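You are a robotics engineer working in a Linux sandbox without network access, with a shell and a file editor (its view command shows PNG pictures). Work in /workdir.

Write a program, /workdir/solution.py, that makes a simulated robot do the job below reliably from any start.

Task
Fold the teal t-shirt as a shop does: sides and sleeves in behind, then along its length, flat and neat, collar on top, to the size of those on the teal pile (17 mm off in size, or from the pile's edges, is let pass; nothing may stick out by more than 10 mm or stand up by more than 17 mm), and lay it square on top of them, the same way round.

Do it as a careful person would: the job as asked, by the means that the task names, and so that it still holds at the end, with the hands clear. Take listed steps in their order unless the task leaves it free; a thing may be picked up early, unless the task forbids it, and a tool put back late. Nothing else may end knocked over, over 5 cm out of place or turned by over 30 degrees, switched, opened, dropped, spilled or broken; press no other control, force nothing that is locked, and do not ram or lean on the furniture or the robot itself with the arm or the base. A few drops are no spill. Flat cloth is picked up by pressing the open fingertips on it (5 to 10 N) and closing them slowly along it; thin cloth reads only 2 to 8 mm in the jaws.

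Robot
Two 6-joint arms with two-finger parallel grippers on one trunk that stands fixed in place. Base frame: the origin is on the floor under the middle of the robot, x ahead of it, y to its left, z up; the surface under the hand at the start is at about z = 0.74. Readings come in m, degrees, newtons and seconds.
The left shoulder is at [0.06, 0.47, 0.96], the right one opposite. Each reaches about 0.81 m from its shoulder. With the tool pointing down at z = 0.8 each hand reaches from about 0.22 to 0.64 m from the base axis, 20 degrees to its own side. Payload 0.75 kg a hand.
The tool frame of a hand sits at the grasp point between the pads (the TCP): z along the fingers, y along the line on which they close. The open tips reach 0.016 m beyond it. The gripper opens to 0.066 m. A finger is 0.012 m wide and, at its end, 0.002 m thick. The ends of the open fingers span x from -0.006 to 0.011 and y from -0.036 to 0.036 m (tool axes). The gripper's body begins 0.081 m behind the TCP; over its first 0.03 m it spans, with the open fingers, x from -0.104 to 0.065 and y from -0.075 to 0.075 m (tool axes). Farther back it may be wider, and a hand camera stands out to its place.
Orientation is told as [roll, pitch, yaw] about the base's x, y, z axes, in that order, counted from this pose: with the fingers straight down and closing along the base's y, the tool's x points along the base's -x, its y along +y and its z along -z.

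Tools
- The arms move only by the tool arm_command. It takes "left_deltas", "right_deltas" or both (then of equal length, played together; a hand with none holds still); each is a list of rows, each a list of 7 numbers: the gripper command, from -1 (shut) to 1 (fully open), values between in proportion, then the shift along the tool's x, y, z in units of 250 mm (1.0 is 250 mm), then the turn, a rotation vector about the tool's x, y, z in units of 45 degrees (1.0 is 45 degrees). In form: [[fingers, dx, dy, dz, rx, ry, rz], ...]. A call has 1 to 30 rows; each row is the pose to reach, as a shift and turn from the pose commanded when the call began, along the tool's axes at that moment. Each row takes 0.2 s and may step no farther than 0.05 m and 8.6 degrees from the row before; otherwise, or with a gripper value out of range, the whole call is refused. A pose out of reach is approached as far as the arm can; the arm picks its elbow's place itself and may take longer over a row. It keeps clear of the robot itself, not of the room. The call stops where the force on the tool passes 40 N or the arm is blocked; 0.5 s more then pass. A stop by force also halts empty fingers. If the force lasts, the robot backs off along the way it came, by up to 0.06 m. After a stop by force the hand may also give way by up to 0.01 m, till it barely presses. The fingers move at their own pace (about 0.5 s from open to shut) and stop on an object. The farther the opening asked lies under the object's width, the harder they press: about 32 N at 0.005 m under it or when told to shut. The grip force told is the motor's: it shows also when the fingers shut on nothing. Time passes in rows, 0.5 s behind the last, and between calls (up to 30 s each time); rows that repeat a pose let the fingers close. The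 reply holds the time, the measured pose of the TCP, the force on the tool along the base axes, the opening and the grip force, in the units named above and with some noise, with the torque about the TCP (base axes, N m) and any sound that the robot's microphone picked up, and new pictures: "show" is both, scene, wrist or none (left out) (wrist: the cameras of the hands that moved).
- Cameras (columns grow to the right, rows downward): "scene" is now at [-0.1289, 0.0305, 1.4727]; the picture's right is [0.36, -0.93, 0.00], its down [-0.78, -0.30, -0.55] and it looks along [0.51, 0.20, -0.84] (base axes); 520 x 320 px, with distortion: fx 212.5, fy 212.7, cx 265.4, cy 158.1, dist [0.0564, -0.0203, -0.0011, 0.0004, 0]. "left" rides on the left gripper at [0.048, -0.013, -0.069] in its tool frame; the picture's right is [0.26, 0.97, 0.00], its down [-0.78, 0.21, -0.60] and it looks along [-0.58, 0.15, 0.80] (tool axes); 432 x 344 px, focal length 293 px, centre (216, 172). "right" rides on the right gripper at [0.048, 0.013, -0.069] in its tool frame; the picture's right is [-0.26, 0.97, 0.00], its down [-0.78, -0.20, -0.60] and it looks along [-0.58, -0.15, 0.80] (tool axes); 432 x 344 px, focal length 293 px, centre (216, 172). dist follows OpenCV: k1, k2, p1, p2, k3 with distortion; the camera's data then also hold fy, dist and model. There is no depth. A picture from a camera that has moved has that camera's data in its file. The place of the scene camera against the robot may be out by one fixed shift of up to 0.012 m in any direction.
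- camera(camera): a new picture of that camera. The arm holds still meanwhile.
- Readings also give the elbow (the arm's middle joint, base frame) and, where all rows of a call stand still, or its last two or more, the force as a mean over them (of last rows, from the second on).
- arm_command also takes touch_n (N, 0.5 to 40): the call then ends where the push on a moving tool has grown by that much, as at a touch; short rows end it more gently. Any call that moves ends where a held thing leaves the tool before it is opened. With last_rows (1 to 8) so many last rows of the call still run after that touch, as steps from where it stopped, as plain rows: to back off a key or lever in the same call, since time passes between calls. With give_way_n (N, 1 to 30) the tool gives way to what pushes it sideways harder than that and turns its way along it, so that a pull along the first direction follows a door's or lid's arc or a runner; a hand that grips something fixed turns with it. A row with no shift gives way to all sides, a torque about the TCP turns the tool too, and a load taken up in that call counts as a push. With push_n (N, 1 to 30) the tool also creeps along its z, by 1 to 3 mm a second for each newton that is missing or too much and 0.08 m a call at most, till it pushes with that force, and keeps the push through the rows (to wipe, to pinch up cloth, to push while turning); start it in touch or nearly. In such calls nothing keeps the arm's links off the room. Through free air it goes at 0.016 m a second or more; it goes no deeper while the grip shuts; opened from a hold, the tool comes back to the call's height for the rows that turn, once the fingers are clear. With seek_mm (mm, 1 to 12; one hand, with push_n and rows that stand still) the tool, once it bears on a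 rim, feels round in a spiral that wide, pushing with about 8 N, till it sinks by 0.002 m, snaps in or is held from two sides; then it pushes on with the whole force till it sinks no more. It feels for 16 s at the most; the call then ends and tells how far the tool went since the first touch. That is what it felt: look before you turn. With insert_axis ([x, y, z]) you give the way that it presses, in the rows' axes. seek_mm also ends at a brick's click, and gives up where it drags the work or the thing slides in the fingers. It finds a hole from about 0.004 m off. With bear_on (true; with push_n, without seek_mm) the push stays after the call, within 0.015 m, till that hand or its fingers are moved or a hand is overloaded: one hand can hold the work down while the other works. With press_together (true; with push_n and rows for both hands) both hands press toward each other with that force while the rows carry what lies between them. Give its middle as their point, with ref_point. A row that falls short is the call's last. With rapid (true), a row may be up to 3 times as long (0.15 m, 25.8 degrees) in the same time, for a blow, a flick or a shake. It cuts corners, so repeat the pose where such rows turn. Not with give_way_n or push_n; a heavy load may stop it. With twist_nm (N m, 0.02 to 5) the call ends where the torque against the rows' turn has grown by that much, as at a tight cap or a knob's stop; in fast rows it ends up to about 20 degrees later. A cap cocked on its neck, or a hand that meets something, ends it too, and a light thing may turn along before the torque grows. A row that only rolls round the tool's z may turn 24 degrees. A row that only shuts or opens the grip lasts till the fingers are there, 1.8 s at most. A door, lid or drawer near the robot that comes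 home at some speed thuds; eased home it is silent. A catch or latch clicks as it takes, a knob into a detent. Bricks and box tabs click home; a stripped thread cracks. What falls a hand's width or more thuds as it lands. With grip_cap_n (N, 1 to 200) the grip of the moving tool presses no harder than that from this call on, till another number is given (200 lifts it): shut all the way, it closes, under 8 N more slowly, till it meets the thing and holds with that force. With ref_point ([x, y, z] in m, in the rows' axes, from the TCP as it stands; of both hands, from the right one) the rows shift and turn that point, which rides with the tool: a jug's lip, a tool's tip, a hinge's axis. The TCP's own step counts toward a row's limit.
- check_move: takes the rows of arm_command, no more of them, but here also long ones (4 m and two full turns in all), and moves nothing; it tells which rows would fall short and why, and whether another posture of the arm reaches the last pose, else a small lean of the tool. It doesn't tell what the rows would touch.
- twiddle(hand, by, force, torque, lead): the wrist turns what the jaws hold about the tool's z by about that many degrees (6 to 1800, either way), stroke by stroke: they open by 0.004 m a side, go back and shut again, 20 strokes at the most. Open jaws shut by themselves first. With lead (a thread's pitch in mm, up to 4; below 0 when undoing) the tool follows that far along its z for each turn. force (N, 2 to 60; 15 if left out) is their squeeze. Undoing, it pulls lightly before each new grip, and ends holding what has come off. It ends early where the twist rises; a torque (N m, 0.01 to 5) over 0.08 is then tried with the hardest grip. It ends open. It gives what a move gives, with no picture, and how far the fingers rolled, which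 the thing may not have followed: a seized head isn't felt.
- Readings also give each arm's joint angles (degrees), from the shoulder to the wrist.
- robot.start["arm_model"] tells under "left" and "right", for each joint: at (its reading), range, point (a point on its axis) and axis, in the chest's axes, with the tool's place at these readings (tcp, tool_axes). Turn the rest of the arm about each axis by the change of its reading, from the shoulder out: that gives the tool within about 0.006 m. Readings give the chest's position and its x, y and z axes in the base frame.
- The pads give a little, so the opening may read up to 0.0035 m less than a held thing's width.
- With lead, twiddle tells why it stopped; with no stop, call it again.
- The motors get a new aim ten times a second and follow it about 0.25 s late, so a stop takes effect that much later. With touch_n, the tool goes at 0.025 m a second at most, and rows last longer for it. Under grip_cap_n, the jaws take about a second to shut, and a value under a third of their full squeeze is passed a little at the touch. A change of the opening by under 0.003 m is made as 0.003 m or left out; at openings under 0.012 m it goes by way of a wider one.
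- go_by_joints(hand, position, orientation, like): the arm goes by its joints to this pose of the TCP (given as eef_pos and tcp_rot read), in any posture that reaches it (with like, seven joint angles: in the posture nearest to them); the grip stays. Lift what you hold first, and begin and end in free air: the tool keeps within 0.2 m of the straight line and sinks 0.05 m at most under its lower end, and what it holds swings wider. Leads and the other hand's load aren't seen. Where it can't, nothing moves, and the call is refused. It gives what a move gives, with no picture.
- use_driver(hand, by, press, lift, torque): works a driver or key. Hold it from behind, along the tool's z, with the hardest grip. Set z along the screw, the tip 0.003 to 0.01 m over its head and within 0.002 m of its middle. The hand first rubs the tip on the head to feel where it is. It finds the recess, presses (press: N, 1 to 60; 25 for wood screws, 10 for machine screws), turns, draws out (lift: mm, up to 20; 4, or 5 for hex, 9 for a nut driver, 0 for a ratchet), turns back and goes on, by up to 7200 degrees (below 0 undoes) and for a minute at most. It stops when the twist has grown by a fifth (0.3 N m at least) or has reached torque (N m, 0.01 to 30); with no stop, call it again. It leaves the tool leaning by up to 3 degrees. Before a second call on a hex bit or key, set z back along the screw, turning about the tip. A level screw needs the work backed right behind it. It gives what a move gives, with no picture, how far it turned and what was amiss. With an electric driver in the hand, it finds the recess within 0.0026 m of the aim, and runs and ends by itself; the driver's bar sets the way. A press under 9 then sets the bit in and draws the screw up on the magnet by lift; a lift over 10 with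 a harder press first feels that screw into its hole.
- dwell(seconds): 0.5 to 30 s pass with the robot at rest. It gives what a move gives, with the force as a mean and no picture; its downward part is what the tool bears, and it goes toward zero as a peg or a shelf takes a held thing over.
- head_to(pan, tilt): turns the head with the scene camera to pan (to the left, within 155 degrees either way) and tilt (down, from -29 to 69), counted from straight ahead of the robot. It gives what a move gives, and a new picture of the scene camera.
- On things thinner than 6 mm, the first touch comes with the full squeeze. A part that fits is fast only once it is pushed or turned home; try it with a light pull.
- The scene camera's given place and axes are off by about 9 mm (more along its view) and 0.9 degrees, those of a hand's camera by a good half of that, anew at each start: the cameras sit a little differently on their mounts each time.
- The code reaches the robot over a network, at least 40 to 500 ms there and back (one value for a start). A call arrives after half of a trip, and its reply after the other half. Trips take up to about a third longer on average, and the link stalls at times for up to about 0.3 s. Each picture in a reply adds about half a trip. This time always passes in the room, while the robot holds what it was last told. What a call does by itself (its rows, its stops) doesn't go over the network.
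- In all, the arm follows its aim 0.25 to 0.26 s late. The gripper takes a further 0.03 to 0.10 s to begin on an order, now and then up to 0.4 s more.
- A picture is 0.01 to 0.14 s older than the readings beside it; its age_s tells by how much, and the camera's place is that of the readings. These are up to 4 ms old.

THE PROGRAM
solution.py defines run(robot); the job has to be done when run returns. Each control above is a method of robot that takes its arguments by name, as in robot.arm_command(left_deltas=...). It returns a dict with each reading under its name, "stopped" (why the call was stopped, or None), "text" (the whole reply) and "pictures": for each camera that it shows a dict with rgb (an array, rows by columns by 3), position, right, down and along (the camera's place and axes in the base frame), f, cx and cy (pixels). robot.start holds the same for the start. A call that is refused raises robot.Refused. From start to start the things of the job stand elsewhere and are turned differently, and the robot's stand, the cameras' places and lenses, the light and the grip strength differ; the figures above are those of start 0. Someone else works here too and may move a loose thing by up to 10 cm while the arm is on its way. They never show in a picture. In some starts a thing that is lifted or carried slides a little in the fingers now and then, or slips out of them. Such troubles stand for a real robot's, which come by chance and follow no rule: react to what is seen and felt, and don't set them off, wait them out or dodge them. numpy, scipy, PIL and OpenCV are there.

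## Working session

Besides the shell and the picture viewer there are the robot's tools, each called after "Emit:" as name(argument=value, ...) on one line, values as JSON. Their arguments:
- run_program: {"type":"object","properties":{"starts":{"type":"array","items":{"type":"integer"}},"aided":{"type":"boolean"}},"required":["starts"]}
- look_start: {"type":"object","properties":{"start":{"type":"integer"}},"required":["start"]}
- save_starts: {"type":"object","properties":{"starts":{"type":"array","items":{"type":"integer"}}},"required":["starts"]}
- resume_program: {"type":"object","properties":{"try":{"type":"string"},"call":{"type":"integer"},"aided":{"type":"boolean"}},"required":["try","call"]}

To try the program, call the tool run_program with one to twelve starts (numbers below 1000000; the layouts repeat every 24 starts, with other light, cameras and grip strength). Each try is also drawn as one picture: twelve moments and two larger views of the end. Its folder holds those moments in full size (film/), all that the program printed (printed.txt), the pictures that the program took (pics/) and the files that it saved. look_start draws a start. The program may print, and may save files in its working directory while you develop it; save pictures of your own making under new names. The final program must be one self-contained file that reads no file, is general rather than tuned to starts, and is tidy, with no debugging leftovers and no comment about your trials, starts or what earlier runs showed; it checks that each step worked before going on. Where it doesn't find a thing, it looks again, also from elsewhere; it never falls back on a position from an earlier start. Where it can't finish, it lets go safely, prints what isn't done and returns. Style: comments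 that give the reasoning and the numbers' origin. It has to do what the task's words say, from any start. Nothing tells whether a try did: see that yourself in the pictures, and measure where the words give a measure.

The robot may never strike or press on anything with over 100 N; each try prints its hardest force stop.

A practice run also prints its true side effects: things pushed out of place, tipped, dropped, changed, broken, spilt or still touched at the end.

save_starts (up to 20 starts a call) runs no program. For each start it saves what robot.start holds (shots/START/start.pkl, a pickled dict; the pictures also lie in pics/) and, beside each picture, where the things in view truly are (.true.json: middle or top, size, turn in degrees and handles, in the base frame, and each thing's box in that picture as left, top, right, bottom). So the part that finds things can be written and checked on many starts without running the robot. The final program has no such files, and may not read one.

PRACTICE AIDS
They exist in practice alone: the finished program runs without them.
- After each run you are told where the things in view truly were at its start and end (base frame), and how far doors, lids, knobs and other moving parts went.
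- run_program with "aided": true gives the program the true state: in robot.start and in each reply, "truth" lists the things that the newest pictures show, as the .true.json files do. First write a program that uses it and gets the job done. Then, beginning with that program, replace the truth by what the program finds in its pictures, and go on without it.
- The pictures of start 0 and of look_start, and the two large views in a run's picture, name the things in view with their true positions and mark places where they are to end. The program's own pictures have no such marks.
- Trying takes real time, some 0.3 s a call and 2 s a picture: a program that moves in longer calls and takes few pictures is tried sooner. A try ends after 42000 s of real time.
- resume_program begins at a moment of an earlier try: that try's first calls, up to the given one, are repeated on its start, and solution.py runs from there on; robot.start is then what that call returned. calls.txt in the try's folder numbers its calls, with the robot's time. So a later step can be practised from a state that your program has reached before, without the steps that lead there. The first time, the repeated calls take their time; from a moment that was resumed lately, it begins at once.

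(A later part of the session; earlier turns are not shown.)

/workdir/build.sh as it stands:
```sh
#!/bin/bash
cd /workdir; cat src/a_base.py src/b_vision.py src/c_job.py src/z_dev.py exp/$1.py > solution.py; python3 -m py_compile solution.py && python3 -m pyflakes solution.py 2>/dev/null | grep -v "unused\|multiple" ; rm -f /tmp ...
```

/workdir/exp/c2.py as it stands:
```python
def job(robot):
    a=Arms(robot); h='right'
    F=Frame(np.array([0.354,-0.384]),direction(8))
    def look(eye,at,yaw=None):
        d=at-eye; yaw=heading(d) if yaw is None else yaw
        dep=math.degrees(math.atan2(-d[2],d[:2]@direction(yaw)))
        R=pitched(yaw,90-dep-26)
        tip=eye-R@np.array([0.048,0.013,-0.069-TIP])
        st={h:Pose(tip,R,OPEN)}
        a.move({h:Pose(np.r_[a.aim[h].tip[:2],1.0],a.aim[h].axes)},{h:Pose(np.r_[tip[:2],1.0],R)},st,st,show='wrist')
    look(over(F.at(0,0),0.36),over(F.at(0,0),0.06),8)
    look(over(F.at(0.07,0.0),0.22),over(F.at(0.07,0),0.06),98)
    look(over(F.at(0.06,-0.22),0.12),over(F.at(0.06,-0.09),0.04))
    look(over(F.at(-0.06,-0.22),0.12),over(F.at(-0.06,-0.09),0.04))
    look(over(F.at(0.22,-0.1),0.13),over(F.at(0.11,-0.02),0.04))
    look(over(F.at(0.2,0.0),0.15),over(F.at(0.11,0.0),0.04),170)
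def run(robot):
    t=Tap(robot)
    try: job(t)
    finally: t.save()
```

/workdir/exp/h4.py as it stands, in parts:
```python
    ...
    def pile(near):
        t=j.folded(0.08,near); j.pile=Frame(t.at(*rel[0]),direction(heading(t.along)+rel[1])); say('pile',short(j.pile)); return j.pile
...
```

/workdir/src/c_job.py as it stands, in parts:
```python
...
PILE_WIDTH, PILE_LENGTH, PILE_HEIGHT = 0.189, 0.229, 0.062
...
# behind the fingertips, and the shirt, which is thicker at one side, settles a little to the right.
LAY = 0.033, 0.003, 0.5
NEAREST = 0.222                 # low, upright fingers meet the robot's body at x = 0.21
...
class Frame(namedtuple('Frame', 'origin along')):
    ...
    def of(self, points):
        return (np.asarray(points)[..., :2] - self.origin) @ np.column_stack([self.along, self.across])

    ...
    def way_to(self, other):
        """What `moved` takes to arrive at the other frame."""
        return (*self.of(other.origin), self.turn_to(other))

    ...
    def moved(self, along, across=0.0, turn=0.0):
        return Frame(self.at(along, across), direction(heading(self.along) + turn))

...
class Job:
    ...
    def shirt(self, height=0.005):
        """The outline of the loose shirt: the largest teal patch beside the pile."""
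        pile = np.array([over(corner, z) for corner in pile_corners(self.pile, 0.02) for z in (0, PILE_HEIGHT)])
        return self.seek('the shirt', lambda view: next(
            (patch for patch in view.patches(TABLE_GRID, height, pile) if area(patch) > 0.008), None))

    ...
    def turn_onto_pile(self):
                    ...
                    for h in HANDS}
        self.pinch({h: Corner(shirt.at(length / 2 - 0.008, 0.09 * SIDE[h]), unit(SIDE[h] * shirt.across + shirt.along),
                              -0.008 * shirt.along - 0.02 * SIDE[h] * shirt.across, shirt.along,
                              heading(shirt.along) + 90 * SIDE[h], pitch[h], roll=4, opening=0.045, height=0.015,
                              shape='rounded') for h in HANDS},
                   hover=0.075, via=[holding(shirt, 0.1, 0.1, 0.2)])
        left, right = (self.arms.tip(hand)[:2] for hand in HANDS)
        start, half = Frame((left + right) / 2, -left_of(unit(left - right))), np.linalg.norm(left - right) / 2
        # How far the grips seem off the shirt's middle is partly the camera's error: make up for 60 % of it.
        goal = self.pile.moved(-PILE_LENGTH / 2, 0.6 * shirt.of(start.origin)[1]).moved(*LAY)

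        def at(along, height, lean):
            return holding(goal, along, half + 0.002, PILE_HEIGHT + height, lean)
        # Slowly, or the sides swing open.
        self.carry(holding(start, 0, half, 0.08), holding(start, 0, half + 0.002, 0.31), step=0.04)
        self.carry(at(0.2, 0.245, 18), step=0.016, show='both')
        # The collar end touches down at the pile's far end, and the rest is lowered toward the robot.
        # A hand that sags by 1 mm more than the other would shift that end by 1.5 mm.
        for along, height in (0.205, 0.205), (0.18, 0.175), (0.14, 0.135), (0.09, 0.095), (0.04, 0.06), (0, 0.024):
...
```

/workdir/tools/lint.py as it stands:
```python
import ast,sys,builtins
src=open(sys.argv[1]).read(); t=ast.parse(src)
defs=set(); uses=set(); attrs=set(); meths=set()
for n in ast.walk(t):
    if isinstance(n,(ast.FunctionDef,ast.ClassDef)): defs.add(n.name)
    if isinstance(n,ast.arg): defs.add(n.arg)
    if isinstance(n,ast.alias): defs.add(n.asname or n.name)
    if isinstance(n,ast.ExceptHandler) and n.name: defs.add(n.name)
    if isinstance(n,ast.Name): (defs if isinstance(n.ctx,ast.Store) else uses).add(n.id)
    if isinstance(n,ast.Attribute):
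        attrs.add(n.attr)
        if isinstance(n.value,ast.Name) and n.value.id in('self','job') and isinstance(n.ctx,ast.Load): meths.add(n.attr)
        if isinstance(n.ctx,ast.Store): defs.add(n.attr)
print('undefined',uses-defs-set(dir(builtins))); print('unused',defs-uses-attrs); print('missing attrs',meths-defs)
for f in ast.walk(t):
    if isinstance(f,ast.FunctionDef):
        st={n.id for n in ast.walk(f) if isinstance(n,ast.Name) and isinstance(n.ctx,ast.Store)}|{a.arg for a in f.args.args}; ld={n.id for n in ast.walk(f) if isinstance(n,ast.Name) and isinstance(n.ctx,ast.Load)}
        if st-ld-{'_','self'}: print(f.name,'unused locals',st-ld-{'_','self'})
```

```bash
cd /workdir && cat tools/c3.py; cat tools/y7.py; cat tools/dry8.py; cat tools/core.py
```

```text
exec(open('tools/c2.py').read().split("if __name__")[0])
R=[]
for run in sys.argv[1:]:
  for d in sorted(glob.glob(f'/workdir/runs/{run}_start*')):
    try: C=parse(d)
    except FileNotFoundError: continue
    t=note(C,'TELL patted') or note(C,'TELL laid')
    if not t: continue
    m=re.match(r'TELL \w+ (\[.*?\]) (\S+) (\[\[.*\]\]) (\S+)',t[-1]); pc,yaw,cs,top=[ast.literal_eval(x) for x in m.groups()]
    P=Frame(np.array(pc[:2]),direction(yaw+90))
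    k=[i for i,c in enumerate(C) if 'turn_onto_pile.pinch!' in c['tag']][-1]
    rect=[n for c in C[:k] for n in c['notes'] if 'rectangle' in n][-1]; x,y,h,ln,w=map(float,re.search(r'F\((.*?),(.*?),(\S+?)\) (\S+) (\S+)$',rect).groups())
    S=Frame(np.array([x,y]),direction(h))
    x,y,h=map(float,re.search(r'F\((.*?),(.*?),(\S+?)\)',[n for c in C[:k] for n in c['notes'] if '> folded' in n][-1]).groups()); Pseen=Frame(np.array([x,y]),direction(h))
    cu={h:np.array(re.search(r'-> \[(.*)\]',[n for c in C[:k] for n in c['notes'] if 'corner_close_up '+h in n][-1]).group(1).split(),float) for h in HANDS}
    def grip(i):
        l,r=[[c[h][0] for c in C[:i+1] if h in c][-1] for h in HANDS]; return Frame((l+r)[:2]/2,-left_of(unit((l-r)[:2])))
    G=grip(k); e=[i for i,c in enumerate(C) if 'turn_onto_pile.carry' in c['tag']][-1]; E=grip(e)
    pre=[c for c in C[:k] if 'turn_onto' not in c['tag'] and 'oc' in c][-1]
    cs=np.array(cs)[:,:2]; cr=cs[cs[:,0]<0]; co=cs[cs[:,0]>0]; cr=cr[np.argsort(-cr[:,1])]
    row=dict(delta=S.turn_to(G),dcorner=wrap(heading(-left_of(cu['left']-cu['right']))-heading(S.along)),npre=1000*G.of(pre['neck'])[1],n0=1000*G.of(C[k]['neck'])[1],n1=1000*E.of(C[e]['neck'])[1],
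      endturn=P.turn_to(E),endlat=1000*P.of(E.origin)[1],endalong=1000*P.of(E.origin)[0],pileerr_a=1000*P.of(Pseen.origin)[0],pileerr_c=1000*P.of(Pseen.origin)[1],goff=1000*S.of(G.origin)[1],gin=1000*(S.of(G.origin)[0]-ln/2),gin2=1000*G.of((cu['left']+cu['right'])/2)[0],
      crease_turn=wrap(heading(-left_of(cr[0]-cr[1]))),crease_lat=cr[:,1].mean(),crease_al=cr[:,0].mean(),collar_lat=co[:,1].mean(),neck_al=1000*P.of(C[e+1]['neck'])[0],ln=1000*ln)
    R.append(row); print(d[-12:],' '.join(f'{k}={v:.0f}' for k,v in row.items()))
D={k:np.array([r[k] for r in R]) for k in R[0]}
print({k:(round(v.mean(),1),round(v.std(),1)) for k,v in D.items()})
def fit(y,*xs):
    Y=eval(y,dict(D)); X=np.column_stack([np.ones(len(Y))]+[eval(x,dict(D)) for x in xs]); b=np.linalg.lstsq(X,Y,rcond=None)[0]; r=Y-X@b
    se=np.sqrt(np.diag(np.linalg.inv(X.T@X))*r.var()); print(y,'sd',round(Y.std(),1),'->',round(r.std(),1),{n:f'{v:.2f}±{s:.2f}' for n,v,s in zip(('1',)+xs,b,se)})
fit('n1-n0','delta'); fit('n1-npre','delta'); fit('collar_lat-crease_lat','delta','endturn'); fit('collar_lat-crease_lat','delta','dcorner','endturn','goff'); fit('crease_turn','endturn','delta','dcorner'); fit('crease_lat','endlat','goff'); fit('crease_lat','pileerr_c','goff'); fit('crease_al','endalong','gin','gin2'); fit('crease_al','pileerr_a'); fit('neck_al-crease_al','ln')
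exec(open('tools/y2.py').read().split("if __name__")[0])
mm=lambda v:np.round(1000*np.asarray(v)).astype(int)
ims=[];labs=[]
def draw(W,g,h,lab):
    u,v=np.meshgrid(np.arange(0.15,-0.15,-0.0008),np.arange(0.13,-0.13,-0.0008),indexing='ij'); G=g.origin+u[...,None]*g.along+v[...,None]*g.across
    im=np.ascontiguousarray(np.clip(W.colours(G,h)*1.2,0,255).astype(np.uint8)[...,::-1])
    for m,c in ((0,(0,255,255)),(0.01,(0,0,255))):
        cv2.rectangle(im,(round((0.13-0.0945-m)/0.0008),round((0.15-0.1145-m)/0.0008)),(round((0.13+0.0945+m)/0.0008),round((0.15+0.1145+m)/0.0008)),c,1)
    ims.append(im); labs.append(lab)
mode=sys.argv[2] if len(sys.argv)>2 else 'last'
for run in sys.argv[1].split(','):
  for s,L in logs(run,list(map(int,sys.argv[3].split(','))) if len(sys.argv)>3 else None):
    corr=pickle.load(open(f'/workdir/runs/{run}_start{s}/state.pkl','rb'))[0]
    downs=[i for i,(t,r,_) in enumerate(L) if 'from_above' in t and 'right' in (r.get('pictures') or {})]
    g=None
    for n,i in enumerate(downs):
        V=View(L[i][1]['pictures']['right'],corr['right']); h=PILE_HEIGHT+(0.013 if n else 0)
        F=[x for x in folded_shirts(V,grid_round(BENCH.origin,0.2,0.001),h) if x[0].near(BENCH,0.1,25)]
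        if not F: print(run,s,i,'NONE'); continue
        if g is None: g=F[0][0]
        o=F[0][1]; q=g.of(o); pl=np.arange(-0.1,0.101,0.025); T=true_shirt(L[i][1])
        print(run,s,i,'top',T and mm(T['top_z']-0.802),'size',mm(np.ptp(q,axis=0)),'mid',mm((q.min(0)+q.max(0))/2),'over',mm(np.max(np.abs(q)-(0.1145,0.0945))),'print',np.round(np.array(g.way_to(F[0][0]))*(1000,1000,1)),'L',mm(g.rim(o,1,pl)-0.0945),'R',mm(g.rim(o,-1,pl)-0.0945))
        if mode=='all' or (mode=='laid' and n) or i==downs[-1] or (mode=='ends' and n==1) or (mode=='pile' and n==0): draw(V,g,h,f'{run} {s}.{i}')
mont(ims,min(6,len(ims)),'/tmp/a.png',1.0,labs)
import sys; sys.path.insert(0,'tools')
src=open('tools/dry.py').read()
exec(src[:src.index('def go(')].replace("len(sys.argv)>2","False").replace("exec(re.match(r'P=.*'","(lambda *a:0)(re.match(r''").replace("open(f'exp/{sys.argv[1]}.py').read()","''"))
(nf,nh),(w,wh)=NEAR_FOLD,STRIP
HALF=[(0,0.05),(0.03,0.16),(0.095,0.245),(0.17,0.2),(0.15,0.1625),(0.44,0.1625),(0.44,-nh+0.01),(0.02,-nf+0.01),(0,-0.05)]
STR=[(0,0.05),(0.02,w/2),(0.22,w/2),(0.43,wh/2),(0.43,-wh/2),(0.22,-w/2),(0.02,-w/2),(0,-0.05)]
PKG=[(0,0.05),(0.02,w/2+0.008),(0.225,w/2+0.008),(0.225,-w/2-0.008),(0.02,-w/2-0.008),(0,-0.05)]
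M=Mock(); M.v=True
for home in (Frame(np.array([0.35,-0.5]),direction(20)),Frame(np.array([0.58,-0.6]),direction(-33)),Frame(np.array([0.58,-0.63]),direction(33)),Frame(np.array([0.33,-0.6]),direction(33)),Frame(np.array([0.33,-0.4]),direction(-33)),Frame(np.array([0.475,-0.495]),direction(-30))):
    j=Job(M); j.pile=j.home=home; j.stand_back(); j.corner_close_up=lambda h,c:c.place
    out=[None]; pile=[home]; j.shirt=lambda *a:out[0]; j.folded=lambda *a:pile[0]
    j.arms.move({'left': reaching('left', over((0.31, 0.03), 0.24), pitched(-66), 25,0.003),'right': reaching('right', over((0.56, -0.14), 0.18), pitched(0), 25,0.003)}); j.lay_crosswise(); j.stand_back()
    out[0]=poly(Frame(np.array([0.4,0.17]),direction(-88)),HALF); j.smooth(*j.body_frame(j.shirt()))
    out[0]=poly(Frame(np.array([0.365,0.35]),direction(-90)),HALF); j.fold_far_side()
    out[0]=poly(Frame(np.array([0.365,0.345]),direction(-90)),STR)
    carry=j.carry
    def c2(*a,**k): carry(*a,**k); out[0]=poly(Frame(np.array([0.365,0.1]),direction(-90)),PKG)
    j.carry=c2; j.fold_length(); j.carry=carry
    def slide(w0,w1,h,*a,**k):
        if h<0.05: out[0]=poly(Frame(STAGE.at(-0.112,0),STAGE.along),PKG)
        else: pile[0]=w1 if len(a)>1 else BENCH
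        return Job.slide(j,w0,w1,h,*a,**k)
    def true_up():
        s=Stroke(j.pile,-90,0.06,0); print(np.round(j.pile.origin,2),s.possible(0),end=' '); j.push_pile(s)
    j.true_up=true_up
    j.slide=slide; j.stage(); j.fetch_pile(); print(); j.look_down(BENCH.moved(0,0,-90),0.062); j.stand_back(); j.turn_onto_pile(); j.pat()
    def fp(near):
        fr=inspect.currentframe().f_back; j.pile=fr.f_locals["stroke"].end()
    j.find_pile=fp; j.return_pile()
    M.v=False
for t,w in M.worst.items(): print(f'{t:50s}',{k:round(float(v),3) for k,v in w.items()})
import glob,pickle,numpy as np,cv2,sys
sys.path.insert(0,'/workdir/tools')
from mont import mont
for f in sorted(glob.glob('/workdir/src/[a-y]_*.py')): exec(compile(open(f).read(),f,'exec'))
def load_log(path):
    L = pickle.load(open(path, 'rb'))
    for _, r, _ in L:
        for p in (r.get('pictures') or {}).values():
            if np.ndim(p['rgb']) < 3: p['rgb'] = cv2.imdecode(p['rgb'], cv2.IMREAD_COLOR)
    return L
def logs(run,starts=None):
    for d in sorted(glob.glob(f'/workdir/runs/{run}_start*'),key=lambda d:int(d.split('start')[-1])):
        s=int(d.split('start')[-1])
        if starts and s not in starts: continue
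        try: yield s,load_log(d+'/log.pkl')
        except FileNotFoundError: pass
def things(r):
    t = r.get('truth'); return (t['things'] if isinstance(t, dict) else t) or []
def true_shirt(r):
    t = [x for x in things(r) if x['name'] == 'teal t-shirt']; return t[0] if t else None
def true_pile(L):
    for _,r,_ in L:
        for x in things(r):
            if x['name'].startswith('folded') and x['centre'][2]>0.785: return x
def pose_of(r,h):
    R=tool_axes(r[h+'_tcp_rot']); return Pose(np.array(r[h+'_eef_pos'])+TIP*R[:,2],R)
np.set_printoptions(precision=4,suppress=True,linewidth=200)
```

```bash
cd /workdir && grep -n "REP\|TELL\|folded" runs/094_start271/log.txt | tail -20; python3 tools/dry8.py 2>&1 | tail -40; cat src/a_base.py src/b_vision.py src/c_job.py > /tmp/final.py; python3 tools/lint.py /tmp/final.py
```

```text
21:  > folded -> F(0.380,-0.182,1.7)
41:REP h0 [-159   19   -3] h1 [-170  -10   -2] c0 [-109   61   -1] c1 [-112  -61   12] neck [-179  -20   -6] tilt 7 span 126 head -21.5
46:REP h0 [  -7   44 -172] h1 [ -12  -25 -189] c0 [   9   64 -130] c1 [  -8  -46 -136] neck [  21  -10 -195] tilt 7 span 128 head -18.2
51:REP h0 [  -3   24 -179] h1 [  -6  -48 -191] c0 [   7   51 -139] c1 [  -5  -56 -136] neck [  24  -24 -195] tilt -5 span 130 head 4.8
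56:REP h0 [   1   18 -182] h1 [  -5  -56 -189] c0 [  11   43 -142] c1 [  -1  -61 -134] neck [  29  -34 -193] tilt -11 span 127 head 4.4
61:REP h0 [  11   30 -166] h1 [  12  -40 -169] c0 [  16   52 -140] c1 [  -7  -48 -134] neck [  30  -12 -194] tilt 5 span 134 head 1.2
66:REP h0 [  55   28 -135] h1 [  55  -41 -138] c0 [  60   49 -123] c1 [  28  -46 -116] neck [  78  -14 -173] tilt 2 span 131 head 2.4
71:REP h0 [101  34 -99] h1 [ 102  -37 -100] c0 [ 99  55 -84] c1 [ 73 -43 -80] neck [ 121  -10 -130] tilt 4 span 129 head 0.4
76:REP h0 [147  25 -39] h1 [149 -53 -43] c0 [130  46 -25] c1 [107 -53 -30] neck [162 -22 -62] tilt -20 span 135 head 3.7
81:REP h0 [157  36 -10] h1 [167 -46  -7] c0 [132  52   1] c1 [121 -48 -11] neck [181 -13 -17] tilt -5 span 133 head 1.8
86:TELL laid [0.378, -0.182, 0.792] -88.0 [[-94, 77, 19], [-98, -84, 29], [102, -85, 12], [99, 83, 13]] 0.842
[ 0.34 -0.52] True [ 0.35 -0.44] True [ 0.36 -0.36] True [ 0.36 -0.28] True [ 0.37 -0.2 ] True [ 0.38 -0.19] True 
[ 0.35 -0.32] True [ 0.36 -0.24] True [ 0.38 -0.18] True [ 0.38 -0.19] True 
[ 0.45 -0.42] True [ 0.43 -0.34] True [ 0.4  -0.27] True [ 0.38 -0.19] True [ 0.38 -0.19] True 
stand_back                                         {'slack': 0.031, 'j7': 128.279, 'bend': 60.377, 'gap': 0.177, 'near': 0.241, 'low': 0.214}
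                                                   {'slack': 0.034, 'j7': 33.425, 'bend': 50.764, 'gap': 0.132, 'near': 0.249, 'low': 0.222}
lay_crosswise.carry                                {'slack': 0.005, 'j7': 112.913, 'bend': 32.851, 'gap': 0.121, 'near': 0.375, 'low': 0.19}
smooth.press                                       {'slack': 0.026, 'j7': 18.167, 'bend': 48.584, 'gap': 0.171, 'near': 0.258, 'low': 0.086}
smooth.press.glide                                 {'slack': 0.017, 'j7': 26.513, 'bend': 38.159, 'gap': 0.171, 'near': 0.367, 'low': 0.086}
smooth.press.stand_back                            {'slack': 0.02, 'j7': 26.513, 'bend': 43.065, 'gap': 0.196, 'near': 0.241, 'low': 0.116}
fold_far_side.pinch_far_side.pinch                 {'slack': 0.005, 'j7': 122.487, 'bend': 61.777, 'gap': 0.203, 'near': 0.26, 'low': 0.078}
fold_far_side.carry                                {'slack': 0.004, 'j7': 163.602, 'bend': 22.678, 'gap': 0.158, 'near': 0.274, 'low': 0.089}
fold_far_side.let_go.stand_back                    {'slack': 0.033, 'j7': 166.311, 'bend': 22.74, 'gap': 0.16, 'near': 0.201, 'low': 0.09}
fold_length.smooth.press                           {'slack': 0.016, 'j7': 22.966, 'bend': 36.627, 'gap': 0.171, 'near': 0.249, 'low': 0.086}
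fold_length.smooth.press.glide                     {'slack': 0.014, 'j7': 26.702, 'bend': 36.627, 'gap': 0.171, 'near': 0.354, 'low': 0.086}
fold_length.smooth.press.stand_back                {'slack': 0.017, 'j7': 26.702, 'bend': 43.227, 'gap': 0.196, 'near': 0.241, 'low': 0.116}
fold_length.pinch                                  {'slack': 0.008, 'j7': 60.35, 'bend': 41.152, 'gap': 0.024, 'near': 0.247, 'low': 0.042}
fold_length.c2.carry                               {'slack': 0.005, 'j7': 76.649, 'bend': 20.498, 'gap': 0.013, 'near': 0.46, 'low': 0.063}
fold_length.let_go.stand_back                      {'slack': 0.005, 'j7': 81.097, 'bend': 17.944, 'gap': 0.013, 'near': 0.241, 'low': 0.064}
stage.slide.slide.press                            {'slack': 0.024, 'j7': 111.267, 'bend': 27.721, 'gap': 0.01, 'near': 0.248, 'low': 0.078}
stage.slide.slide.press.glide                      {'slack': 0.017, 'j7': 111.267, 'bend': 17.318, 'gap': 0.01, 'near': 0.401, 'low': 0.078}
stage.slide.slide.press.stand_back                 {'slack': 0.02, 'j7': 77.749, 'bend': 22.737, 'gap': 0.052, 'near': 0.241, 'low': 0.111}
fetch_pile.drag_pile.slide.slide.press             {'slack': 0.02, 'j7': 69.725, 'bend': 41.406, 'gap': 0.539, 'near': 0.245, 'low': 0.146}
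fetch_pile.drag_pile.slide.slide.press.glide       {'slack': 0.02, 'j7': 75.938, 'bend': 41.406, 'gap': 0.508, 'near': 0.279, 'low': 0.146}
fetch_pile.drag_pile.slide.slide.press.stand_back  {'slack': 0.033, 'j7': 75.938, 'bend': 48.206, 'gap': 0.48, 'near': 0.241, 'low': 0.176}
fetch_pile.true_up.push_pile                       {'slack': 0.004, 'j7': 172.957, 'bend': 32.054, 'gap': 0.318, 'near': 0.213, 'low': 0.047}
fetch_pile.true_up.push_pile.glide                 {'slack': 0.004, 'j7': 172.957, 'bend': 25.697, 'gap': 0.411, 'near': 0.213, 'low': 0.047}
fetch_pile.true_up.push_pile.stand_back            {'slack': 0.005, 'j7': 172.83, 'bend': 28.995, 'gap': 0.318, 'near': 0.213, 'low': 0.062}
fetch_pile.slide.slide.press                       {'slack': 0.004, 'j7': 98.757, 'bend': 23.769, 'gap': 0.021, 'near': 0.245, 'low': 0.116}
fetch_pile.slide.slide.press.glide                 {'slack': 0.004, 'j7': 98.757, 'bend': 23.769, 'gap': 0.021, 'near': 0.36, 'low': 0.116}
fetch_pile.slide.slide.press.stand_back            {'slack': 0.004, 'j7': 69.541, 'bend': 30.703, 'gap': 0.044, 'near': 0.241, 'low': 0.16}
look_down                                          {'slack': 0.041, 'j7': 135.559, 'bend': 72.278, 'gap': 0.482, 'near': 0.246, 'low': 0.382}
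turn_onto_pile.pinch                               {'slack': 0.008, 'j7': 152.873, 'bend': 57.184, 'gap': 0.074, 'near': 0.253, 'low': 0.048}
turn_onto_pile.carry                               {'slack': 0.005, 'j7': 154.805, 'bend': 22.304, 'gap': 0.073, 'near': 0.314, 'low': 0.082}
turn_onto_pile.let_go.stand_back                   {'slack': 0.024, 'j7': 149.588, 'bend': 22.485, 'gap': 0.074, 'near': 0.239, 'low': 0.127}
pat                                                {'slack': 0.027, 'j7': 55.128, 'bend': 44.038, 'gap': 0.474, 'near': 0.264, 'low': 0.142}
pat.stand_back                                     {'slack': 0.04, 'j7': 42.419, 'bend': 58.878, 'gap': 0.576, 'near': 0.241, 'low': 0.235}
return_pile.push_pile                              {'slack': 0.004, 'j7': 163.907, 'bend': 4.51, 'gap': 0.33, 'near': 0.237, 'low': 0.047}
return_pile.push_pile.glide                        {'slack': 0.004, 'j7': 163.907, 'bend': 18.965, 'gap': 0.416, 'near': 0.217, 'low': 0.047}
return_pile.push_pile.stand_back                   {'slack': 0.004, 'j7': 163.691, 'bend': 2.146, 'gap': 0.33, 'near': 0.232, 'low': 0.055}
return_pile.push_pile.<genexpr>                    {'slack': 0.033, 'j7': 152.128, 'bend': 1.662, 'gap': 0.565, 'near': 0.253, 'low': 0.059}
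undefined set()
unused {'__init__', 'run', '_'}
missing attrs set()
```

```bash
cd /workdir && python3 - <<'E'
p='src/c_job.py'; s=open(p).read()
s=s.replace("""        # How far the grips seem off the shirt's middle is partly the camera's error: make up for 60 % of it.
        goal = self.pile.moved(-PILE_LENGTH / 2, 0.6 * shirt.of(start.origin)[1]).moved(*LAY)
""","""        # How far the grips seem aside and askew on the shirt is partly the cameras' error: make up for 40 % of it.
        _, aside, askew = shirt.way_to(start)
        goal = self.pile.moved(-PILE_LENGTH / 2, 0.4 * aside, -0.4 * askew).moved(*LAY)
""")
s=s.replace("LAY = 0.033, 0.003, 0.5","LAY = 0.033, 0.003, -0.5")
open(p,'w').write(s)
E
python3 tools/c3.py 086 087 088 089 | tail -12; ./build.sh p5
```

```text
089_start283 delta=-4 dcorner=-1 npre=-19 n0=-14 n1=6 endturn=-0 endlat=4 endalong=-79 pileerr_a=-0 pileerr_c=-3 goff=6 gin=-18 gin2=8 crease_turn=4 crease_lat=0 crease_al=-106 collar_lat=12 neck_al=101 ln=224
{'delta': (np.float64(-3.2), np.float64(3.1)), 'dcorner': (np.float64(-0.9), np.float64(1.8)), 'npre': (np.float64(-6.4), np.float64(14.3)), 'n0': (np.float64(0.6), np.float64(13.8)), 'n1': (np.float64(2.3), np.float64(16.4)), 'endturn': (np.float64(-0.1), np.float64(1.3)), 'endlat': (np.float64(0.4), np.float64(3.2)), 'endalong': (np.float64(-77.7), np.float64(2.5)), 'pileerr_a': (np.float64(0.6), np.float64(2.3)), 'pileerr_c': (np.float64(-1.0), np.float64(2.7)), 'goff': (np.float64(-2.5), np.float64(5.9)), 'gin': (np.float64(-12.9), np.float64(5.2)), 'gin2': (np.float64(7.4), np.float64(1.0)), 'crease_turn': (np.float64(0.5), np.float64(3.4)), 'crease_lat': (np.float64(-1.0), np.float64(5.4)), 'crease_al': (np.float64(-104.3), np.float64(4.6)), 'collar_lat': (np.float64(1.8), np.float64(9.0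)), 'neck_al': (np.float64(102.2), np.float64(6.9)), 'ln': (np.float64(224.4), np.float64(5.7))}
n1-n0 sd 8.9 -> 8.9 {'1': '1.12±1.92', 'delta': '-0.16±0.43'}
n1-npre sd 10.1 -> 10.0 {'1': '6.99±2.16', 'delta': '-0.54±0.49'}
collar_lat-crease_lat sd 12.0 -> 9.8 {'1': '7.30±2.15', 'delta': '1.33±0.49', 'endturn': '5.06±1.19'}
collar_lat-crease_lat sd 12.0 -> 9.6 {'1': '6.40±2.76', 'delta': '1.25±1.29', 'dcorner': '0.20±2.22', 'endturn': '5.88±1.33', 'goff': '-0.36±0.28'}
crease_turn sd 3.4 -> 2.6 {'1': '2.76±0.74', 'endturn': '0.68±0.32', 'delta': '0.74±0.35', 'dcorner': '-0.08±0.60'}
crease_lat sd 5.4 -> 4.6 {'1': '-1.35±0.78', 'endlat': '0.87±0.23', 'goff': '0.01±0.12'}
crease_lat sd 5.4 -> 4.7 {'1': '1.36±0.95', 'pileerr_c': '1.14±0.33', 'goff': '0.50±0.15'}
crease_al sd 4.6 -> 4.1 {'1': '-27.63±23.83', 'endalong': '0.91±0.29', 'gin': '0.30±0.14', 'gin2': '-0.28±0.67'}
crease_al sd 4.6 -> 4.6 {'1': '-104.44±0.72', 'pileerr_a': '0.21±0.30'}
neck_al-crease_al sd 5.4 -> 5.3 {'1': '248.37±31.42', 'ln': '-0.19±0.14'}
```

Emit:
run_program(starts=[288,289,290,291,292,293,295,297,299,303,305,307], aided=true)

```text
start 288: the program ran to its end; ended at 330 s after 108 calls; force stops 0; side effects: none; picture: runs/095_start288/film.png
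truly, at the start (base frame, m): teal t-shirt middle [0.423, 0.073, 0.768], its own corners (two of the hem, then the upper outer ends) [[0.37, 0.112, 0.742], [0.367, 0.02, 0.742], [0.386, -0.016, 0.741], [0.41, 0.166, 0.741]], the middle of its top edge [0.51, 0.02, 0.742], 21% lying open; folded teal t-shirt middle [0.45, -0.391, 0.792], turned -94.0 degrees; folded teal t-shirt middle [0.453, -0.4, 0.771], turned -93.0 degrees; folded teal t-shirt middle [0.459, -0.397, 0.75], turned -95.0 degrees
truly, at the end (base frame, m): teal t-shirt middle [0.442, -0.387, 0.815], its own corners (two of the hem, then the upper outer ends) [[0.538, -0.349, 0.807], [0.51, -0.441, 0.817], [0.496, -0.348, 0.824], [0.468, -0.435, 0.818]], the middle of its top edge [0.553, -0.41, 0.804], 28% lying open; folded teal t-shirt middle [0.45, -0.394, 0.792], turned -101.0 degrees; folded teal t-shirt middle [0.453, -0.409, 0.771], turned -100.0 degrees; folded teal t-shirt middle [0.457, -0.406, 0.75], turned -99.0 degrees
Done: the shirt lies folded on the pile.

start 289: the program ran to its end; ended at 371 s after 134 calls; force stops 0; side effects: none; picture: runs/095_start289/film.png
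truly, at the start (base frame, m): teal t-shirt middle [0.398, 0.022, 0.768], its own corners (two of the hem, then the upper outer ends) [[0.335, 0.039, 0.742], [0.365, -0.048, 0.742], [0.395, -0.074, 0.741], [0.353, 0.104, 0.741]], the middle of its top edge [0.498, 0.003, 0.742], 21% lying open
truly, at the end (base frame, m): teal t-shirt middle [0.485, -0.494, 0.815], its own corners (two of the hem, then the upper outer ends) [[0.568, -0.438, 0.811], [0.572, -0.535, 0.81], [0.534, -0.437, 0.824], [0.52, -0.54, 0.813]], the middle of its top edge [0.599, -0.477, 0.804], 28% lying open; folded teal t-shirt middle [0.504, -0.494, 0.792], turned -88.0 degrees; folded teal t-shirt middle [0.513, -0.501, 0.771], turned -87.0 degrees; folded teal t-shirt middle [0.518, -0.497, 0.75], turned -89.0 degrees
Stopped, since the shirt does not lie square on the pile. Not done: laying the shirt square on the pile.

start 290: the program ran to its end; ended at 348 s after 119 calls; force stops 0; side effects: none; picture: runs/095_start290/film.png
truly, at the start (base frame, m): teal t-shirt middle [0.386, -0.03, 0.768], its own corners (two of the hem, then the upper outer ends) [[0.321, -0.022, 0.742], [0.363, -0.104, 0.742], [0.397, -0.125, 0.741], [0.329, 0.045, 0.741]], the middle of its top edge [0.487, -0.034, 0.742], 20% lying open; folded teal t-shirt middle [0.357, -0.592, 0.792], turned -117.0 degrees; folded teal t-shirt middle [0.356, -0.596, 0.771], turned -116.0 degrees; folded teal t-shirt middle [0.363, -0.593, 0.75], turned -119.0 degrees
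truly, at the end (base frame, m): teal t-shirt middle [0.35, -0.584, 0.814], its own corners (two of the hem, then the upper outer ends) [[0.471, -0.54, 0.769], [0.394, -0.658, 0.81], [0.419, -0.565, 0.819], [0.343, -0.626, 0.821]], the middle of its top edge [0.459, -0.631, 0.804], 29% lying open; folded teal t-shirt middle [0.357, -0.601, 0.792], turned -118.0 degrees; folded teal t-shirt middle [0.36, -0.6, 0.771], turned -117.0 degrees; folded teal t-shirt middle [0.368, -0.595, 0.75], turned -118.0 degrees
Done: the shirt lies folded on the pile.

start 291: the program ran to its end; ended at 329 s after 115 calls; force stops 0; side effects: none; picture: runs/095_start291/film.png
truly, at the start (base frame, m): teal t-shirt middle [0.446, -0.095, 0.768], its own corners (two of the hem, then the upper outer ends) [[0.388, -0.065, 0.742], [0.399, -0.156, 0.742], [0.423, -0.189, 0.741], [0.419, -0.006, 0.741]], the middle of its top edge [0.54, -0.135, 0.742], 21% lying open
truly, at the end (base frame, m): teal t-shirt middle [0.428, -0.533, 0.815], its own corners (two of the hem, then the upper outer ends) [[0.517, -0.437, 0.807], [0.537, -0.557, 0.807], [0.464, -0.472, 0.823], [0.449, -0.596, 0.816]], the middle of its top edge [0.534, -0.509, 0.804], 27% lying open; folded teal t-shirt middle [0.433, -0.525, 0.792], turned -73.0 degrees; folded teal t-shirt middle [0.44, -0.531, 0.771], turned -71.0 degrees; folded teal t-shirt middle [0.443, -0.524, 0.75], turned -72.0 degrees
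Done: the shirt lies folded on the pile.

start 292: the program ran to its end; ended at 384 s after 119 calls; force stops 0; side effects: none; picture: runs/095_start292/film.png
truly, at the start (base frame, m): teal t-shirt middle [0.535, -0.14, 0.768], its own corners (two of the hem, then the upper outer ends) [[0.474, -0.116, 0.742], [0.494, -0.206, 0.742], [0.521, -0.236, 0.741], [0.499, -0.054, 0.741]], the middle of its top edge [0.632, -0.17, 0.742], 20% lying open; folded teal t-shirt middle [0.541, -0.53, 0.792], turned -78.0 degrees; folded teal t-shirt middle [0.547, -0.531, 0.771], turned -77.0 degrees; folded teal t-shirt middle [0.551, -0.524, 0.75], turned -79.0 degrees
truly, at the end (base frame, m): teal t-shirt middle [0.534, -0.527, 0.815], its own corners (two of the hem, then the upper outer ends) [[0.61, -0.416, 0.809], [0.612, -0.567, 0.811], [0.594, -0.468, 0.818], [0.561, -0.583, 0.812]], the middle of its top edge [0.651, -0.509, 0.804], 29% lying open; folded teal t-shirt middle [0.542, -0.522, 0.792], turned -84.0 degrees; folded teal t-shirt middle [0.549, -0.521, 0.771], turned -83.0 degrees
Done: the shirt lies folded on the pile.

start 293: the program ran to its end; ended at 332 s after 120 calls; force stops 0; side effects: none; picture: runs/095_start293/film.png
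truly, at the start (base frame, m): teal t-shirt middle [0.4, -0.067, 0.768], its own corners (two of the hem, then the upper outer ends) [[0.336, -0.052, 0.742], [0.368, -0.138, 0.742], [0.4, -0.164, 0.741], [0.352, 0.013, 0.741]], the middle of its top edge [0.5, -0.083, 0.742], 20% lying open
truly, at the end (base frame, m): teal t-shirt middle [0.389, -0.654, 0.814], its own corners (two of the hem, then the upper outer ends) [[0.502, -0.573, 0.807], [0.476, -0.704, 0.804], [0.417, -0.618, 0.823], [0.422, -0.699, 0.818]], the middle of its top edge [0.498, -0.668, 0.804], 28% lying open; folded teal t-shirt middle [0.399, -0.652, 0.792], turned -89.0 degrees; folded teal t-shirt middle [0.406, -0.659, 0.771], turned -88.0 degrees; folded teal t-shirt middle [0.41, -0.654, 0.75], turned -89.0 degrees
Done: the shirt lies folded on the pile.

start 295: the program ran to its end; ended at 391 s after 126 calls; force stops 0; side effects: none; picture: runs/095_start295/film.png
truly, at the start (base frame, m): teal t-shirt middle [0.464, -0.069, 0.768], its own corners (two of the hem, then the upper outer ends) [[0.412, -0.03, 0.742], [0.407, -0.121, 0.742], [0.425, -0.158, 0.741], [0.454, 0.023, 0.741]], the middle of its top edge [0.549, -0.125, 0.742], 20% lying open
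truly, at the end (base frame, m): teal t-shirt middle [0.388, -0.624, 0.814], its own corners (two of the hem, then the upper outer ends) [[0.5, -0.651, 0.808], [0.462, -0.7, 0.807], [0.447, -0.582, 0.819], [0.392, -0.689, 0.814]], the middle of its top edge [0.471, -0.688, 0.81], 26% lying open; folded teal t-shirt middle [0.396, -0.633, 0.792], turned -122.0 degrees; folded teal t-shirt middle [0.394, -0.637, 0.771], turned -121.0 degrees; folded teal t-shirt middle [0.4, -0.636, 0.75], turned -121.0 degrees
Done: the shirt lies folded on the pile.

start 297: the program ran to its end; ended at 407 s after 137 calls; force stops 0; side effects: none; picture: runs/095_start297/film.png
truly, at the start (base frame, m): teal t-shirt middle [0.358, -0.017, 0.768], its own corners (two of the hem, then the upper outer ends) [[0.307, 0.025, 0.742], [0.298, -0.067, 0.742], [0.315, -0.104, 0.741], [0.351, 0.076, 0.741]], the middle of its top edge [0.441, -0.076, 0.742], 21% lying open
truly, at the end (base frame, m): teal t-shirt middle [0.546, -0.605, 0.814], its own corners (two of the hem, then the upper outer ends) [[0.646, -0.616, 0.817], [0.585, -0.731, 0.809], [0.627, -0.602, 0.822], [0.538, -0.671, 0.813]], the middle of its top edge [0.637, -0.658, 0.804], 28% lying open
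Done: the shirt lies folded on the pile.

start 299: the program ran to its end; ended at 345 s after 110 calls; force stops 0; side effects: none; picture: runs/095_start299/film.png
truly, at the start (base frame, m): teal t-shirt middle [0.446, 0.076, 0.768], its own corners (two of the hem, then the upper outer ends) [[0.381, 0.069, 0.742], [0.44, -0.001, 0.742], [0.478, -0.015, 0.741], [0.375, 0.136, 0.741]], the middle of its top edge [0.546, 0.094, 0.742], 20% lying open; folded teal t-shirt middle [0.354, -0.384, 0.792], turned -82.0 degrees; folded teal t-shirt middle [0.36, -0.385, 0.771], turned -81.0 degrees; folded teal t-shirt middle [0.365, -0.379, 0.75], turned -84.0 degrees
truly, at the end (base frame, m): teal t-shirt middle [0.348, -0.394, 0.814], its own corners (two of the hem, then the upper outer ends) [[0.435, -0.345, 0.818], [0.452, -0.471, 0.811], [0.397, -0.344, 0.824], [0.393, -0.439, 0.81]], the middle of its top edge [0.457, -0.408, 0.805], 27% lying open; folded teal t-shirt middle [0.356, -0.391, 0.792], turned -86.0 degrees; folded teal t-shirt middle [0.364, -0.395, 0.771], turned -84.0 degrees; folded teal t-shirt middle [0.368, -0.391, 0.75], turned -86.0 degrees
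Stopped, since the shirt does not lie square on the pile. Not done: laying the shirt square on the pile.

start 303: the program ran to its end; ended at 500 s after 153 calls; force stops 0; side effects: none; picture: runs/095_start303/film.png
truly, at the start (base frame, m): teal t-shirt middle [0.474, -0.141, 0.768], its own corners (two of the hem, then the upper outer ends) [[0.409, -0.131, 0.742], [0.448, -0.214, 0.742], [0.481, -0.237, 0.741], [0.42, -0.064, 0.741]], the middle of its top edge [0.575, -0.15, 0.742], 21% lying open; folded teal t-shirt middle [0.579, -0.627, 0.792], turned -112.0 degrees; folded teal t-shirt middle [0.578, -0.634, 0.771], turned -111.0 degrees
truly, at the end (base frame, m): teal t-shirt middle [0.57, -0.641, 0.814], its own corners (two of the hem, then the upper outer ends) [[0.673, -0.662, 0.807], [0.577, -0.745, 0.809], [0.642, -0.658, 0.815], [0.565, -0.706, 0.812]], the middle of its top edge [0.676, -0.687, 0.803], 28% lying open
Stopped, since the shirt does not lie square on the pile. Not done: laying the shirt square on the pile.

start 305: the program ran to its end; ended at 483 s after 172 calls; force stops 0; side effects: none; picture: runs/095_start305/film.png
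truly, at the start (base frame, m): teal t-shirt middle [0.455, -0.091, 0.768], its own corners (two of the hem, then the upper outer ends) [[0.392, -0.074, 0.742], [0.422, -0.161, 0.742], [0.452, -0.188, 0.741], [0.41, -0.009, 0.741]], the middle of its top edge [0.555, -0.11, 0.742], 20% lying open; folded teal t-shirt middle [0.503, -0.567, 0.792], turned -84.0 degrees
truly, at the end (base frame, m): teal t-shirt middle [0.496, -0.573, 0.811], its own corners (two of the hem, then the upper outer ends) [[0.557, -0.471, 0.742], [0.588, -0.623, 0.811], [0.535, -0.539, 0.824], [0.547, -0.601, 0.815]], the middle of its top edge [0.611, -0.589, 0.804], 31% lying open; folded teal t-shirt middle [0.502, -0.575, 0.792], turned -86.0 degrees; folded teal t-shirt middle [0.509, -0.576, 0.771], turned -84.0 degrees; folded teal t-shirt middle [0.514, -0.568, 0.75], turned -86.0 degrees
Done: the shirt lies folded on the pile.

start 307: the program ran to its end; ended at 376 s after 133 calls; force stops 0; side effects: none; picture: runs/095_start307/film.png
truly, at the start (base frame, m): teal t-shirt middle [0.407, 0.089, 0.768], its own corners (two of the hem, then the upper outer ends) [[0.342, 0.094, 0.742], [0.388, 0.014, 0.742], [0.423, -0.006, 0.741], [0.348, 0.161, 0.741]], the middle of its top edge [0.509, 0.089, 0.742], 20% lying open; folded teal t-shirt middle [0.428, -0.391, 0.792], turned -73.0 degrees; folded teal t-shirt middle [0.434, -0.396, 0.771], turned -72.0 degrees; folded teal t-shirt middle [0.438, -0.386, 0.75], turned -74.0 degrees
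truly, at the end (base frame, m): teal t-shirt middle [0.439, -0.396, 0.816], its own corners (two of the hem, then the upper outer ends) [[0.503, -0.292, 0.804], [0.512, -0.42, 0.811], [0.478, -0.34, 0.821], [0.456, -0.418, 0.811]], the middle of its top edge [0.558, -0.366, 0.804], 29% lying open; folded teal t-shirt middle [0.446, -0.396, 0.792], turned -72.0 degrees; folded teal t-shirt middle [0.454, -0.406, 0.771], turned -70.0 degrees; folded teal t-shirt middle [0.457, -0.398, 0.75], turned -71.0 degrees
Done: the shirt lies folded on the pile.
```

```bash
cd /workdir; python3 tools/y7.py 095 last; python3 tools/c2.py 095; grep -c MISHAP runs/095*/log.txt; grep MISHAP runs/095*/log.txt
```

```text
095 288 66 top -24 size [211 176] mid [-4 -2] over -5 print [0. 0. 0.] L [-17 -12 -12 -10 -10  -9  -9  -9 -40] R [-12  -9  -8  -6  -6  -5  -6  -6 -40]
095 288 96 top 35 size [227 189] mid [-5  5] over 5 print [ 8. -3.  1.] L [ -9  -7  -5  -2   2   4   5   2 -26] R [-14 -11  -9  -6  -7  -5  -6  -6 -27]
095 289 93 top -20 size [223 185] mid [-2 -2] over 0 print [0. 0. 0.] L [-10  -7  -7  -5  -5  -4  -6  -6 -20] R [ -8  -5  -5  -2  -1   0   0  -1 -32]
095 289 123 top 36 size [245 194] mid [-12   2] over 20 print [1. 1. 6.] L [-14  -9  -5  -1   1   2   4   2 -24] R [ -7  -5  -6  -4  -3  -1   0  -1 -17]
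095 290 78 top -28 size [214 178] mid [-3 -2] over -3 print [0. 0. 0.] L [-94 -94 -11  -9  -8  -8  -8  -8 -37] R [-11  -7  -7  -6  -4  -3  -4  -4 -37]
095 290 108 top 35 size [235 198] mid [-3 11] over 15 print [5. 7. 8.] L [ -1   4   4  10  14  15   8   4 -19] R [-15 -10 -10  -8  -7  -6  -7  -7 -15]
095 291 75 top -27 size [216 179] mid [-3 -4] over -1 print [0. 0. 0.] L [-15 -11 -11  -9  -9  -9  -9  -9 -36] R [ -8  -5  -5  -3  -3  -1  -2  -2 -35]
095 291 105 top 33 size [235 201] mid [ -2 -11] over 17 print [ 8. -8. -7.] L [-10 -10 -12 -12 -11  -8  -7  -6 -15] R [-11  -8  -8   1   7  13  17  14 -15]
095 292 79 top -25 size [217 178] mid [-2 -6] over 0 print [0. 0. 0.] L [-94 -94 -15 -19 -24 -14 -11 -12 -33] R [ -8  -4  -4  -1  -2   0  -1  -1 -35]
095 292 109 top 35 size [242 201] mid [ 0 -4] over 10 print [13. -0.  1.] L [-16 -12 -94 -20 -26 -23   2   0 -17] R [ -7  -5   0   4   6  10   5   5 -12]
095 293 78 top -28 size [211 175] mid [-4 -3] over -4 print [0. 0. 0.] L [-94 -94 -12 -11 -11 -10 -11 -12 -43] R [-12  -9  -8  -6  -5  -5  -5  -4 -41]
095 293 108 top 31 size [231 196] mid [-6 -2] over 7 print [ 3. -8. -5.] L [-15  -9 -14 -12  -9  -6  -2   1 -19] R [-17 -12 -10  -5  -1   4   5   1 -92]
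095 295 82 top -25 size [217 182] mid [-3 -1] over -2 print [0. 0. 0.] L [-14 -10  -9  -7  -7  -6  -6  -5 -34] R [-10  -6  -6  -5  -4  -2  -4  -3 -35]
095 295 112 top 31 size [190 191] mid [12  7] over 8 print [-7. -6. -2.] L [-94 -15 -10  -8  -3   1   6   8 -33] R [-94  -9 -10  -8  -7  -6  -7  -6 -27]
095 297 79 top -29 size [212 175] mid [-4 -2] over -5 print [0. 0. 0.] L [-15 -12 -11 -10  -9  -9  -9  -9 -41] R [-13  -8  -8  -7  -7  -5  -6  -5 -40]
095 297 109 top 35 size [222 193] mid [-6  0] over 3 print [0. 2. 6.] L [-18 -13 -10  -7  -3   1   3   0 -30] R [-11  -7  -6  -5  -3   1   2   1 -19]
095 299 69 top -27 size [220 183] mid [-1 -3] over 0 print [0. 0. 0.] L [-94 -94  -9  -7  -7  -7  -7  -6 -21] R [ -8  -4  -4  -2  -1   0  -1   0 -31]
095 299 99 top 33 size [243 211] mid [ -3 -13] over 24 print [ 2. -8. -9.] L [ -5  -2  -6  -7  -9  -6  -3  -6 -20] R [-13  -7  -5   2  11  18  23  23  -6]
095 303 86 top -23 size [223 187] mid [-1 -4] over 3 print [0. 0. 0.] L [-13 -10  -9  -7  -7  -6  -6  -5 -19] R [ -9  -6  -5  -2   0   2   2   3 -22]
095 303 116 top 30 size [237 204] mid [  2 -11] over 18 print [16.  8. -3.] L [-10 -94 -94  -6  -5  -4  -3  -4  -6] R [-12  -9  -4   1   7  13  18  18  -6]
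095 305 130 top -21 size [212 179] mid [-4 -4] over -1 print [0. 0. 0.] L [-14 -11 -11  -9  -9  -9  -9 -10 -41] R [ -7  -4  -4  -3  -2  -1  -3  -3 -40]
095 305 160 top 30 size [235 217] mid [1 0] over 14 print [ 12. -23.  -6.] L [ -5   2   7   8  12  14  12  -8 -13] R [ -4  -2   0   2   5   8  11  14 -15]
095 307 95 top -22 size [224 187] mid [-1 -5] over 4 print [0. 0. 0.] L [-10  -6  -7  -6  -6  -7  -7  -8 -19] R [ -2   1   1   3   3   3   3   3 -30]
095 307 125 top 40 size [249 197] mid [ 3 -1] over 13 print [ 19. -14.  -1.] L [ -5  -2  -2  -2   2   3   0   0 -18] R [-7 -2 -1  4  5  2  4  2 -4]
095_start288 pk 219x179 near [90, 56] > [68, 50] far [83, -47] > [79, -39] hem [[-1, 27], [6, -4]] > [[26, 56], [37, -38]] neck [105, 4] [[-108, 80], [-95, -86], [99, -76], [91, 102]] 35
095_start289 pk 227x175 near [97, 58] > [64, 42] far [91, -59] > [79, -60] hem [[-8, 14], [24, -27]] > [[30, 40], [28, -56]] neck [95, 15] [[-124, 65], [-111, -82], [96, -85], [77, 94]] 36
095_start290 pk 220x181 near [96, 42] > [67, 40] far [114, -59] > [106, -51] hem [[-1, 16], [8, -11]] > [[34, 85], [46, -54]] neck [104, 22] [[-121, 79], [-98, -82], [101, -78], [85, 98]] 35
095_start291 pk 223x173 near [69, 47] > [54, 56] far [96, -76] > [106, -57] hem [[-16, 10], [-2, -14]] > [[-7, 74], [11, -46]] neck [99, -16] [[-110, -77], [81, -103], [93, 90], [-99, 82]] 33
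095_start292 pk 231x179 near [93, 51] > [53, 48] far [87, -77] > [97, -63] hem [[1, 15], [28, -24]] > [[30, 99], [45, -53]] neck [109, 2] [[-106, 74], [-106, -85], [101, -89], [105, 83]] 35
095_start293 pk 217x168 near [80, 37] > [80, 52] far [91, -55] > [77, -30] hem [[-11, 15], [1, -8]] > [[-5, 95], [23, -36]] neck [98, -18] [[-116, -78], [82, -97], [94, 96], [-100, 79]] 31
095_start295 pk 233x178 near [86, 80] > [77, 77] far [70, -55] > [67, -43] hem [[-22, 26], [-27, 2]] > [[-5, 47], [2, -14]] neck [93, -7] [[-106, 78], [-104, -80], [88, -84], [84, 106]] 31
095_start297 pk 226x176 near [72, 70] > [40, 40] far [86, -72] > [72, -68] hem [[-3, 20], [-1, 0]] > [[17, 39], [-2, -89]] neck [99, 10] [[-112, 72], [-96, -87], [96, -90], [83, 98]] 35
095_start299 pk 222x173 near [74, 65] > [54, 68] far [83, -57] > [65, -26] hem [[-22, 28], [-16, -15]] > [[17, 65], [9, -62]] neck [99, -24] [[-115, -74], [80, -108], [106, 65], [-97, 85]] 33
095_start303 pk 223x169 near [85, 19] > [44, 10] far [103, -68] > [86, -69] hem [[-13, -11], [-1, -28]] > [[14, 22], [56, -98]] neck [113, 9] [[-99, 80], [-106, -71], [80, -104], [107, 89]] 30
095_start305 pk 216x184 near [118, 37] > [72, 56] far [67, -55] > [64, -7] hem [[9, 20], [13, 5]] > [[44, 126], [25, -32]] neck [108, -23] [[-105, -92], [82, -109], [104, 82], [-104, 86]] 30
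095_start307 pk 224x171 near [89, 43] > [69, 48] far [106, -65] > [114, -19] hem [[-4, 41], [27, -11]] > [[30, 86], [61, -38]] neck [116, -5] [[-103, 76], [-105, -78], [97, -88], [114, 71]] 40
runs/095_start288/log.txt:0
runs/095_start289/log.txt:2
runs/095_start290/log.txt:0
runs/095_start291/log.txt:0
runs/095_start292/log.txt:0
runs/095_start293/log.txt:0
runs/095_start295/log.txt:0
runs/095_start297/log.txt:0
runs/095_start299/log.txt:1
runs/095_start303/log.txt:1
runs/095_start305/log.txt:2
runs/095_start307/log.txt:0
runs/095_start289/log.txt:MISHAP pinch the cloth does not come into the fingers
runs/095_start289/log.txt:MISHAP lay_on_pile the shirt does not lie square on the pile
runs/095_start299/log.txt:MISHAP lay_on_pile the shirt does not lie square on the pile
runs/095_start303/log.txt:MISHAP lay_on_pile the shirt does not lie square on the pile
runs/095_start305/log.txt:MISHAP pinch the cloth does not come into the fingers
runs/095_start305/log.txt:MISHAP pinch the cloth does not come into the fingers
```

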